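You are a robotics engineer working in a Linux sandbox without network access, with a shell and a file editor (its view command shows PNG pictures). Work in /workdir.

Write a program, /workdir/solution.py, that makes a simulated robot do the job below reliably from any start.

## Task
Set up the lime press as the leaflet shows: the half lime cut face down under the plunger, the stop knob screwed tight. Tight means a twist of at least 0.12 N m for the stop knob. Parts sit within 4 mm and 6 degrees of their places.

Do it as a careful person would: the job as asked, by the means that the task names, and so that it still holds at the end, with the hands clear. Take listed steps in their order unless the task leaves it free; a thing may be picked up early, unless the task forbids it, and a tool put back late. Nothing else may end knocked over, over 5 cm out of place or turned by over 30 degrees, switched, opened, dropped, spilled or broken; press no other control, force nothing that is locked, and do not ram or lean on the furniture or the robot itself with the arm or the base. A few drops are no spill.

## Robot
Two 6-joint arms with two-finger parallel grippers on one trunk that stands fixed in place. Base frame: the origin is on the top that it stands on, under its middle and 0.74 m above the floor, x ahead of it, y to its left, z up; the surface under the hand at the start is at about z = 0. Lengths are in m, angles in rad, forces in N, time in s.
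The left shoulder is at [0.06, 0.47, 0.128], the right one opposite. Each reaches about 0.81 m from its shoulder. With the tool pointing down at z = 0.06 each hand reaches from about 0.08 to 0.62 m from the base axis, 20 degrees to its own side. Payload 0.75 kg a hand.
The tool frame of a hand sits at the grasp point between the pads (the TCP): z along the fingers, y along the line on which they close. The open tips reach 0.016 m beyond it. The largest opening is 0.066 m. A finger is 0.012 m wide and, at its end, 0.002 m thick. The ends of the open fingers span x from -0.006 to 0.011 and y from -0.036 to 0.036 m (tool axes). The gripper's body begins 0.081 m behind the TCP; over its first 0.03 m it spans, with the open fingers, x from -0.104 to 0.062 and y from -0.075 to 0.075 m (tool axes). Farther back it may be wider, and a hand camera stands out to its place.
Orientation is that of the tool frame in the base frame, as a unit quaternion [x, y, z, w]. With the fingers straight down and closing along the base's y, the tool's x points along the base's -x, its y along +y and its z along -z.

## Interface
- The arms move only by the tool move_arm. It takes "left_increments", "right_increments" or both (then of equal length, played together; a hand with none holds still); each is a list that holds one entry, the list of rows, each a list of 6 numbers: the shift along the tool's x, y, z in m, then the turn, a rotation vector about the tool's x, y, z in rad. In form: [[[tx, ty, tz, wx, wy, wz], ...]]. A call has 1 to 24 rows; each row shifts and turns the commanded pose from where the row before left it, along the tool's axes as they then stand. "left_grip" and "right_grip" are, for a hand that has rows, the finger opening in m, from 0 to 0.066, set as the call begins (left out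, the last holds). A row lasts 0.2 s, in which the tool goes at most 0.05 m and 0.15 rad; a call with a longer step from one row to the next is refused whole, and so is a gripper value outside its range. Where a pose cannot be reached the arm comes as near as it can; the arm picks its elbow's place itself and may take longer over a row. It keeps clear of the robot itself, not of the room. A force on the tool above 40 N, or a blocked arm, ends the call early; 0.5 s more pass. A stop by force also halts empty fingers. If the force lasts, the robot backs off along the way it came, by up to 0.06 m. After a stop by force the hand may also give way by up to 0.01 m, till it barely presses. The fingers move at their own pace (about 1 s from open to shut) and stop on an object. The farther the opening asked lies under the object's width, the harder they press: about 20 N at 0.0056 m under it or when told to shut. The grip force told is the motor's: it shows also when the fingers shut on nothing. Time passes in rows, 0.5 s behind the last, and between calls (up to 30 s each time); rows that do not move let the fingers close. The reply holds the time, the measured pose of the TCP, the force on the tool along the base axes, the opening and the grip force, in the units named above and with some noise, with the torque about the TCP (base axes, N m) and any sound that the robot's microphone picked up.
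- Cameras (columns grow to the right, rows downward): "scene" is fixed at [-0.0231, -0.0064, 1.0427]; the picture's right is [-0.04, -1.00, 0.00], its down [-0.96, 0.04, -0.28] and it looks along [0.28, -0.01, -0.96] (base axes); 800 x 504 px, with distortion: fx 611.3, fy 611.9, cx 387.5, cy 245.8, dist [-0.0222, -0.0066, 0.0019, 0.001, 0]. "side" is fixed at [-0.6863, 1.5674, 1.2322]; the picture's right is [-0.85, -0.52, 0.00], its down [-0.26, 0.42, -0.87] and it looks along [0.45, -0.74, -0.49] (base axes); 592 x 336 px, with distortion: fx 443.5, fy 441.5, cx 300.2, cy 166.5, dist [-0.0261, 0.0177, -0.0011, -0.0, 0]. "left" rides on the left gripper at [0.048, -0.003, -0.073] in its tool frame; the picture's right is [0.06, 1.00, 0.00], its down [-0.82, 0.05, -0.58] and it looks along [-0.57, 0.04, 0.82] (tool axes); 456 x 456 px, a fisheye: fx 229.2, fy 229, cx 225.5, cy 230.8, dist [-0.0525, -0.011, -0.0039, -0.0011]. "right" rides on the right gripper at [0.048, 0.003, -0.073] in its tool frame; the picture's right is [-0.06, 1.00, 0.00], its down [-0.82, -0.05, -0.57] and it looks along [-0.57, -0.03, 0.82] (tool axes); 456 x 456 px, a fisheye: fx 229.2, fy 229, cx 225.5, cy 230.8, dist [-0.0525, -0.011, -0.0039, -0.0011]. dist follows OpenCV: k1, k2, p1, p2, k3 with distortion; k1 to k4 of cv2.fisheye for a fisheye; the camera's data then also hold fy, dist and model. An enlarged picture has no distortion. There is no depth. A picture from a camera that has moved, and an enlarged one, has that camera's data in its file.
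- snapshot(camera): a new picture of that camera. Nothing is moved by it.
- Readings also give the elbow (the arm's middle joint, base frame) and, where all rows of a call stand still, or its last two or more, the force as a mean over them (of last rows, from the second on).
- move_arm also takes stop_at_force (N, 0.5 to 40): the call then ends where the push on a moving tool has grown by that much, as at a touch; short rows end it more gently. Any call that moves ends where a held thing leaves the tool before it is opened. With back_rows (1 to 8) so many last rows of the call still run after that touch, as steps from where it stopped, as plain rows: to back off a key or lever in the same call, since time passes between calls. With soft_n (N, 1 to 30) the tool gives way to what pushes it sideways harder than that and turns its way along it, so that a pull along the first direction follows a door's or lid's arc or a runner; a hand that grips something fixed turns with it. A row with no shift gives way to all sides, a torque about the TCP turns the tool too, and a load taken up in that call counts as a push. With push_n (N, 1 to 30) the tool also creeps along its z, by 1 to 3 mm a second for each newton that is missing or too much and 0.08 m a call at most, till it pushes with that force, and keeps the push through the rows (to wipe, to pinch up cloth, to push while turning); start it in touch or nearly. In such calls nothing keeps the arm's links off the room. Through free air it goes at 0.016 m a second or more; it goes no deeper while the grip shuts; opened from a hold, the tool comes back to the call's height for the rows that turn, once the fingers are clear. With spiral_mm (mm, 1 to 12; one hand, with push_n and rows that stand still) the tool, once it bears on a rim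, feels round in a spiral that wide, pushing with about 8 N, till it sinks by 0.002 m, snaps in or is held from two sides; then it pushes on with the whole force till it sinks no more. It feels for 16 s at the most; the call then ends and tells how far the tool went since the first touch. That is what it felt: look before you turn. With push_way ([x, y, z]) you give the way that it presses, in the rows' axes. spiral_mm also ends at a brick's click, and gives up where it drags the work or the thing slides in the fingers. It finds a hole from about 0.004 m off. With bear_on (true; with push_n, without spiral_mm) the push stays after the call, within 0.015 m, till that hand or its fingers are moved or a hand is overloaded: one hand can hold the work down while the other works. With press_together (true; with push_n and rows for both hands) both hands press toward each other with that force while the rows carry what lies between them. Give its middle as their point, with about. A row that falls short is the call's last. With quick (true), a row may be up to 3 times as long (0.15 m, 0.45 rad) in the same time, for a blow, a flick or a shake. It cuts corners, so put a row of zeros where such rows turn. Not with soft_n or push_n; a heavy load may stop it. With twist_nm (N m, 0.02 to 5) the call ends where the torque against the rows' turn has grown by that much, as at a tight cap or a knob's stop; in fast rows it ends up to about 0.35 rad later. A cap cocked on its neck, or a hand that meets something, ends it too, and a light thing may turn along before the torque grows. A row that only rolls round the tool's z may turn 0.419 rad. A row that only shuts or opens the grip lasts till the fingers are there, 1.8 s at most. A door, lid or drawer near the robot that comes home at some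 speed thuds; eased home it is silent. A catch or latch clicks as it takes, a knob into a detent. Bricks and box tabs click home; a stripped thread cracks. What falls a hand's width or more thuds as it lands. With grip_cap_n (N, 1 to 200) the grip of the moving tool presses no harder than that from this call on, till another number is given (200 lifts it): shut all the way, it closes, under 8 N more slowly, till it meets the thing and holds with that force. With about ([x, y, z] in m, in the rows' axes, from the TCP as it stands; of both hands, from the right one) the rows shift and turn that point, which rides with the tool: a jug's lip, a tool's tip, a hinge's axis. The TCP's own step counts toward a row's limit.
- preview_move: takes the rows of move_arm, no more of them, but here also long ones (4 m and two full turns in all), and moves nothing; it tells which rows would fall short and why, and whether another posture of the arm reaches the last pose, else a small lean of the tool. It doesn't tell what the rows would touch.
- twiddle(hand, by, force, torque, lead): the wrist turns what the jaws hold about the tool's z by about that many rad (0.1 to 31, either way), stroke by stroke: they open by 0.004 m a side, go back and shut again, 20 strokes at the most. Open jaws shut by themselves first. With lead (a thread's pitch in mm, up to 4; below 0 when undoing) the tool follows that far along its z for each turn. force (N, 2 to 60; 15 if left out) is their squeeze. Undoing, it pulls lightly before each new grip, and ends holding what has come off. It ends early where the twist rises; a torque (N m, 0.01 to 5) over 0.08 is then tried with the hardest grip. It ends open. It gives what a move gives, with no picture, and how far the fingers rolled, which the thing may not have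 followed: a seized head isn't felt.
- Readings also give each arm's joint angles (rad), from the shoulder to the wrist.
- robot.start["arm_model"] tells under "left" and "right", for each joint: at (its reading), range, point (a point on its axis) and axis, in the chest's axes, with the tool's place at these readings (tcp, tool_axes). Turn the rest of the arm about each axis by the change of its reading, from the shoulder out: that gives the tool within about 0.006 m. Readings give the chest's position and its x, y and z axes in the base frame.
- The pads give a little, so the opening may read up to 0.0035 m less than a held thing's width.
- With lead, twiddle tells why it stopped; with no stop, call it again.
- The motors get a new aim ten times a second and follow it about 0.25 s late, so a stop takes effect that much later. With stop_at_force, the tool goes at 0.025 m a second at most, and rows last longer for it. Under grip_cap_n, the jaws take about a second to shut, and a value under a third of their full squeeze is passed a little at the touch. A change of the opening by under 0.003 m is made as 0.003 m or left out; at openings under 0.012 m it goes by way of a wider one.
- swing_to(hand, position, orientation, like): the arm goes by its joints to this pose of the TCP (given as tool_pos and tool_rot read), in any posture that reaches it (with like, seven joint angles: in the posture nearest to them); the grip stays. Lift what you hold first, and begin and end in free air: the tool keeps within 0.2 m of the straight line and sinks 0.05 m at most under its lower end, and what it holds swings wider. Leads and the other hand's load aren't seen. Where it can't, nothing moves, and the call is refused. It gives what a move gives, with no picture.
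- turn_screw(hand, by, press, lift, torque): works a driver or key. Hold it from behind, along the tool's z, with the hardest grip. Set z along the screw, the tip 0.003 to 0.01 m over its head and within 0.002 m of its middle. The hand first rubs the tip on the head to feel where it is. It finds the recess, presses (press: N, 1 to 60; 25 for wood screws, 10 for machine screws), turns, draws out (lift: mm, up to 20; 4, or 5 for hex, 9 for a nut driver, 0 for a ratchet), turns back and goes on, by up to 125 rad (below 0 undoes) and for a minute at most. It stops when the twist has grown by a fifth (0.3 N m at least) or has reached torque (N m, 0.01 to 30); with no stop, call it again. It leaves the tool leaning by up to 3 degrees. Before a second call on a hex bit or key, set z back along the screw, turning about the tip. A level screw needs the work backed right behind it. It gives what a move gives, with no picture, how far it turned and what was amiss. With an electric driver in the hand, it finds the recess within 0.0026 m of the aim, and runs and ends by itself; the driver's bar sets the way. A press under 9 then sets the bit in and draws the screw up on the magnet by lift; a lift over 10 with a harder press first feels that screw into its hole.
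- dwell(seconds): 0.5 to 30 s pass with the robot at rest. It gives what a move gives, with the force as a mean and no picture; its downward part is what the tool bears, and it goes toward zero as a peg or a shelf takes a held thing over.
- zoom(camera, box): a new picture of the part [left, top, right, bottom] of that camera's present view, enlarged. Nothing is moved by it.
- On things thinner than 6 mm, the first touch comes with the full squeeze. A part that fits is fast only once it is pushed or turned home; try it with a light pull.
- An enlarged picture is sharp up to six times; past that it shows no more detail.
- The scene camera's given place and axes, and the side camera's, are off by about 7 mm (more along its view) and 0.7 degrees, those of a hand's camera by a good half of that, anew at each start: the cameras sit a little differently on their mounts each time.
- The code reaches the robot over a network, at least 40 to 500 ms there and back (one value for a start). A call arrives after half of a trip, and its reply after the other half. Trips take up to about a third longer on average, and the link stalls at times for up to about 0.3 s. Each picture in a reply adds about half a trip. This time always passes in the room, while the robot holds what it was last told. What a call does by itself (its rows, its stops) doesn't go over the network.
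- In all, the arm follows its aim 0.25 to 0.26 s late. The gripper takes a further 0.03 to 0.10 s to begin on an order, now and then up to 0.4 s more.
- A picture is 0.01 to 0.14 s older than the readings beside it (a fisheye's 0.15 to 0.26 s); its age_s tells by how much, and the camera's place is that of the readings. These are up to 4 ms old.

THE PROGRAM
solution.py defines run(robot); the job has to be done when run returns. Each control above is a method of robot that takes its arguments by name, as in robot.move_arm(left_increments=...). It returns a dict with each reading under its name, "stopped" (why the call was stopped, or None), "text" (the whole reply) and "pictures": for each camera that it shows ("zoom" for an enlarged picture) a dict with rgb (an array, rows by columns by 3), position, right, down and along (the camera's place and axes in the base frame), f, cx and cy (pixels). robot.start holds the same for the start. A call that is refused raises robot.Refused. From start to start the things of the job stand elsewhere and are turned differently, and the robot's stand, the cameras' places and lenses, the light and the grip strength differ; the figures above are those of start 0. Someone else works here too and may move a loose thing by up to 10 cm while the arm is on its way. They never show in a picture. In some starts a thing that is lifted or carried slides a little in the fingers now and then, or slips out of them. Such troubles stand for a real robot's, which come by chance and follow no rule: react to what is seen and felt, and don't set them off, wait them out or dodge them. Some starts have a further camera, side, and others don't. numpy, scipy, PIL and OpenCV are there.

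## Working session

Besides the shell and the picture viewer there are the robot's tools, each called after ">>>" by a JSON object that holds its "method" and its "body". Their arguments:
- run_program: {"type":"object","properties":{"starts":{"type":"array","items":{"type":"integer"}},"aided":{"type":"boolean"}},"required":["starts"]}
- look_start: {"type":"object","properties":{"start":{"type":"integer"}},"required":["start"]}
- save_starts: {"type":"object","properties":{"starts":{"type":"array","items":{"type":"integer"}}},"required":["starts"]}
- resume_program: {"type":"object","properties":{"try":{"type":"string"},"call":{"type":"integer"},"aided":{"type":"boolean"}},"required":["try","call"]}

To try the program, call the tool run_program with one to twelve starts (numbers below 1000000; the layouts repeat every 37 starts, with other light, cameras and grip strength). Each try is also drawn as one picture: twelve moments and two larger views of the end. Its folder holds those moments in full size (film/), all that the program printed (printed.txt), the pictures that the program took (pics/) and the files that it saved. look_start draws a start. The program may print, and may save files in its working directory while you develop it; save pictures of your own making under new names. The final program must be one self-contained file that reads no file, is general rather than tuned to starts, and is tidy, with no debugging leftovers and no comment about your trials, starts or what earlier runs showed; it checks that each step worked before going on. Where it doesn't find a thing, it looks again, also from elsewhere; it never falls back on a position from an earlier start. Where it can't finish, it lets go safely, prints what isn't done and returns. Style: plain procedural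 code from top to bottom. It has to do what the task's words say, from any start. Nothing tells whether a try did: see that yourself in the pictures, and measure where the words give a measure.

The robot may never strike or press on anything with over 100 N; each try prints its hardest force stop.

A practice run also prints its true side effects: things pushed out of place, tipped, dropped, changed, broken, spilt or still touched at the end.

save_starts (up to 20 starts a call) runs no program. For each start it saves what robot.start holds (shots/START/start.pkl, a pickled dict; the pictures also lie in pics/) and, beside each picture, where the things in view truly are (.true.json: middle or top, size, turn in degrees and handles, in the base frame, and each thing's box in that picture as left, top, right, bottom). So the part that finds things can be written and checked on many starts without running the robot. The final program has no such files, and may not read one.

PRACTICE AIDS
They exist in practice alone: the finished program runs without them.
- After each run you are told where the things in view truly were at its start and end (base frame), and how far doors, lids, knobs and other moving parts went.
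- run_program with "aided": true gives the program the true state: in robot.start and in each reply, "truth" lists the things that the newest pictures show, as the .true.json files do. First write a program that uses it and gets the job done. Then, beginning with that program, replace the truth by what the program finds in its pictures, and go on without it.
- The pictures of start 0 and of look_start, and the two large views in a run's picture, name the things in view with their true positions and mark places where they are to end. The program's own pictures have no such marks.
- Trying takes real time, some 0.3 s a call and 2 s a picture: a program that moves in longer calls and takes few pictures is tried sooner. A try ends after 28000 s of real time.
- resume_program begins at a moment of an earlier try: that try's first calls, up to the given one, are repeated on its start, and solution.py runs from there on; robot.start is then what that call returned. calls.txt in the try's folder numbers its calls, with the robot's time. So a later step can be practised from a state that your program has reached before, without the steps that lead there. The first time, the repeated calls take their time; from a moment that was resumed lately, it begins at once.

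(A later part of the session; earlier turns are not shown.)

```bash
cd /workdir && python3 - <<'E'
import os
ev=[("084_start550",156),("084_start558",268),("084_start559",92),("084_start559",185),("084_start563",68),("084_start564",120),("084_start564",156),("085_start570",66),("085_start570",133)]
for d,n in ev:
    fs=sorted(f[:-4] for f in os.listdir(f"runs/{d}/pics") if f.endswith(".png") and not f.startswith("000"))
    calls=[l.split() for l in open(f"runs/{d}/calls.txt") if l.strip()]
    pc=[c for c in calls if c[3] in("snapshot","zoom")]
    print(d,n,len(fs),len(pc))
    print("  pics ",[f for f in fs if n-48<int(f[:3])<=n+3])
    print("  calls",[c[0]+c[3][0] for c in pc if n-48<int(c[0])<=n+40])
E
cat runs/084_start558/pics/258_right.json; ls runs/084_start558/pics | grep png | head -24 | tr '\n' ' '; head -32 runs/084_start558/calls.txt | tr '\n' ';'
```

```text
084_start550 156 121 121
  pics  ['110_right', '118_right', '122_right', '125_right', '129_right', '133_right', '138_right', '139_zoom', '141_right', '142_zoom', '156_scene', '159_right']
  calls ['111s', '112z', '114s', '115z', '127s', '130s', '131s', '135s', '136z', '139s', '140z', '143s', '144z', '146s', '147z', '154s', '155z', '158s', '159z', '162s', '163z', '166s', '167z', '173s', '177s', '178z', '180s', '181z', '187s', '192s', '195s']
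084_start558 268 151 151
  pics  ['224_right', '225_zoom', '229_right', '230_zoom', '258_right', '259_zoom', '268_scene', '270_right', '271_zoom']
  calls ['221s', '222z', '231s', '233s', '234z', '237s', '238z', '242s', '245s', '246s', '250s', '251z', '254s', '255z', '261s', '262z', '264s', '265z', '271s', '272z', '277s', '278z', '285s', '288s', '289s', '293s', '294z', '297s', '298z', '301s', '302z', '304s', '305z']
084_start559 92 126 126
  pics  ['051_right', '057_right', '061_right', '063_right', '068_right', '075_right', '078_right', '092_scene', '095_right']
  calls ['47s', '49s', '53s', '58s', '60s', '72s', '75s', '76s', '80s', '81z', '84s', '85z', '88s', '90s', '96s', '99s', '102s', '106s', '110s', '112s', '118s', '121s', '124s', '127s']
084_start559 185 126 126
  pics  ['139_right', '146_right', '149_right', '153_right', '156_right', '163_right', '167_right', '168_zoom', '171_right', '172_zoom', '185_scene', '188_right']
  calls ['138z', '140s', '141z', '153s', '156s', '157s', '161s', '162z', '165s', '166z', '169s', '170z', '172s', '173z', '179s', '180z', '183s', '184z', '185s', '186z', '190s', '195s', '196z', '198s', '199z', '205s', '209s', '211s', '217s', '221s', '222z', '224s', '225z']
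084_start563 68 135 135
  pics  ['021_zoom', '025_right', '029_right', '033_right', '034_right', '036_zoom', '037_zoom', '041_right', '042_zoom', '043_zoom', '048_right', '051_right', '058_right', '068_scene']
  calls ['21s', '24s', '27s', '28s', '29z', '30z', '33s', '34z', '35z', '38s', '40s', '46s', '54s', '57s', '61s', '62z', '65s', '66z', '71s', '73s', '79s', '83s', '85s', '92s', '98s', '100s', '107s']
084_start564 120 126 126
  pics  ['080_right', '085_right', '089_right', '095_right', '100_right', '103_right', '110_right', '120_scene', '123_right']
  calls ['75s', '79s', '81s', '87s', '95s', '98s', '99s', '103s', '104z', '107s', '108z', '112s', '114s', '126s', '129s', '130s', '134s', '135z', '138s', '139z', '143s', '145s', '152s', '156s', '159s']
084_start564 156 126 126
  pics  ['110_right', '120_scene', '123_right', '124_right', '129_scene', '130_zoom', '134_right', '135_zoom', '140_right', '142_right', '156_scene', '159_right']
  calls ['112s', '114s', '126s', '129s', '130s', '134s', '135z', '138s', '139z', '143s', '145s', '152s', '156s', '159s', '165s', '169s', '170z', '172s', '173z', '180s', '181z', '184s', '185z', '187s', '188z', '192s']
085_start570 66 128 128
  pics  ['019_zoom', '020_zoom', '024_right', '028_right', '033_right', '034_right', '035_zoom', '036_zoom', '040_right', '041_zoom', '043_zoom', '048_right', '051_right', '066_scene']
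  calls ['19s', '22s', '25s', '26s', '27z', '28z', '31s', '32z', '33z', '37s', '39s', '51s', '54s', '58s', '59z', '62s', '63z', '67s', '69s', '76s', '78s', '81s', '84s', '88s', '93s', '95s', '106s']
085_start570 133 128 128
  pics  ['086_right', '089_right', '097_right', '100_right', '103_right', '107_right', '111_right', '117_right', '120_right', '133_scene', '136_right']
  calls ['88s', '93s', '95s', '106s', '109s', '110s', '114s', '115z', '118s', '119z', '122s', '124s', '130s', '133s', '136s', '140s', '143s', '145s', '151s', '154s', '156s', '161s', '165s', '166z', '168s', '169z']
{"position": [0.4062, -0.0136, 0.3239], "right": [0.3682, -0.9055, -0.211], "down": [-0.8437, -0.4207, 0.3333], "along": [-0.3907, 0.0552, -0.9189], "f": 229.2, "cx": 225.5, "cy": 230.8, "fy": 229.0, "dist": [-0.0525, -0.011, -0.0039, -0.0011], "model": "fisheye", "age_s": 0.173}000_left.png 000_right.png 000_scene.png 000_side.png 008_scene.png 009_scene.png 010_zoom.png 011_scene.png 012_scene.png 013_zoom.png 014_zoom.png 015_zoom.png 016_zoom.png 018_zoom.png 019_zoom.png 022_right.png 025_right.png 031_right.png 032_right.png 033_zoom.png 034_zoom.png 040_right.png 043_right.png 050_right.png 1 2.4 s move_arm;2 4.4 s move_arm;3 5.3 s swing_to;4 6.4 s move_arm;5 8.2 s move_arm;6 9.2 s swing_to;7 9.3 s snapshot;8 9.6 s snapshot;9 13.2 s zoom;10 14.6 s snapshot;11 14.8 s snapshot;12 15.7 s zoom;13 17.0 s zoom;14 19.4 s zoom;15 21.3 s zoom;16 23.0 s zoom;17 24.5 s zoom;18 31.0 s move_arm;19 31.2 s snapshot;20 40.1 s move_arm;21 40.3 s snapshot;22 48.0 s move_arm;23 53.5 s move_arm;24 54.8 s move_arm;25 54.9 s snapshot;26 56.1 s snapshot;27 56.5 s zoom;28 57.2 s zoom;29 59.1 s move_arm;30 67.9 s move_arm;31 68.8 s move_arm;32 68.9 s snapshot;
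```

```bash
cd /workdir && python3 - <<'E'
import os
ev=[("084_start550",156),("084_start558",268),("084_start559",92),("084_start559",185),("084_start563",68),("084_start564",120),("084_start564",156),("085_start570",66),("085_start570",133)]
for d,n in ev:
    fs=iter(sorted(f[:-4] for f in os.listdir(f"runs/{d}/pics") if f.endswith(".png") and not f.startswith("000")))
    calls=[l.split() for l in open(f"runs/{d}/calls.txt") if l.strip()]
    out=[];t=0
    for c in calls:
        out.append((next(fs) if c[3] in("snapshot","zoom") else c[3][0])+f"({float(c[1])-t:.1f})"); t=float(c[1])
    k=[i for i,o in enumerate(out) if o.startswith(f"{n:03d}_scene")][0]
    print(d,calls[k][:2]," ".join(out[k-(38 if '558' in d else 22):k+1]))
E
```

```text
084_start550 ['127', '312.6'] m(1.6) m(2.4) 133_right(0.1) m(2.0) m(8.4) m(1.8) 138_right(0.1) 139_zoom(0.4) m(5.3) 141_right(0.1) 142_zoom(0.4) m(1.9) m(1.6) m(2.8) m(1.4) m(2.8) m(1.8) m(2.4) s(0.8) m(6.7) m(4.4) s(0.8) 156_scene(0.1)
084_start558 ['231', '535.7'] m(2.5) 229_right(0.1) 230_zoom(0.8) m(2.9) m(2.6) m(1.5) m(1.9) m(5.2) m(0.9) m(0.9) m(0.8) m(5.3) m(0.9) m(0.8) m(0.9) m(5.3) m(0.8) m(0.9) m(0.9) m(5.0) m(0.9) m(0.9) m(0.8) m(1.7) m(1.9) m(1.5) m(5.4) m(4.1) 258_right(0.1) 259_zoom(0.7) m(2.4) m(1.5) m(6.2) m(5.5) m(1.2) s(0.9) m(1.8) s(0.9) 268_scene(0.1)
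084_start559 ['72', '178.7'] m(2.7) m(1.7) m(2.4) 068_right(0.2) m(2.4) m(1.4) m(8.9) m(2.1) 075_right(0.1) m(6.5) 078_right(0.1) m(2.3) m(1.8) m(2.1) m(1.4) m(2.4) m(1.8) m(2.5) s(0.8) m(6.7) m(5.2) s(0.9) 092_scene(0.1)
084_start559 ['153', '381.1'] m(1.6) m(2.3) 163_right(0.1) m(2.1) m(9.1) m(1.5) 167_right(0.1) 168_zoom(0.5) m(6.5) 171_right(0.1) 172_zoom(0.5) m(2.0) m(1.6) m(3.3) m(1.4) m(3.0) m(1.8) m(2.5) s(0.9) m(6.6) m(2.7) s(0.8) 185_scene(0.2)
084_start563 ['54', '119.2'] m(2.8) 041_right(0.1) 042_zoom(0.2) 043_zoom(0.6) m(1.8) m(7.1) 048_right(0.1) m(5.5) 051_right(0.0) m(2.2) m(1.6) m(2.4) m(1.4) m(2.4) 058_right(0.1) m(6.9) m(2.0) m(2.4) s(0.8) m(6.6) m(2.2) s(0.8) 068_scene(0.1)
084_start564 ['95', '238.8'] m(2.2) m(2.6) 095_right(0.3) m(2.5) m(8.6) m(4.2) 100_right(0.3) m(6.3) 103_right(0.3) m(2.4) m(2.0) m(2.4) m(1.6) m(2.5) 110_right(0.3) m(9.1) m(2.2) m(2.2) m(2.4) s(1.0) m(5.5) s(1.0) 120_scene(0.3)
084_start564 ['126', '325.2'] 130_zoom(1.6) m(11.9) m(2.5) 134_right(0.3) 135_zoom(0.7) m(5.7) m(8.2) m(0.9) 140_right(0.3) m(4.6) 142_right(0.3) m(2.2) m(1.8) m(2.4) m(1.6) m(3.2) m(2.1) m(2.6) s(1.0) m(6.4) m(4.5) s(1.0) 156_scene(0.3)
085_start570 ['51', '129.4'] m(7.6) m(4.3) 040_right(0.3) 041_zoom(0.6) 043_zoom(0.9) m(2.3) m(8.8) m(1.8) 048_right(0.3) m(4.5) 051_right(0.4) m(2.4) m(1.9) m(2.6) m(1.7) m(3.3) m(2.5) m(2.6) s(1.1) m(6.7) m(3.6) s(1.1) 066_scene(0.3)
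085_start570 ['106', '272.8'] 107_right(0.4) m(3.0) m(1.8) m(2.7) 111_right(0.4) m(3.6) m(1.7) m(9.3) m(1.1) 117_right(0.3) m(6.0) 120_right(0.4) m(2.5) m(1.9) m(2.4) m(1.7) m(2.6) m(2.0) m(2.7) s(1.0) m(6.6) s(1.0) 133_scene(0.4)
```

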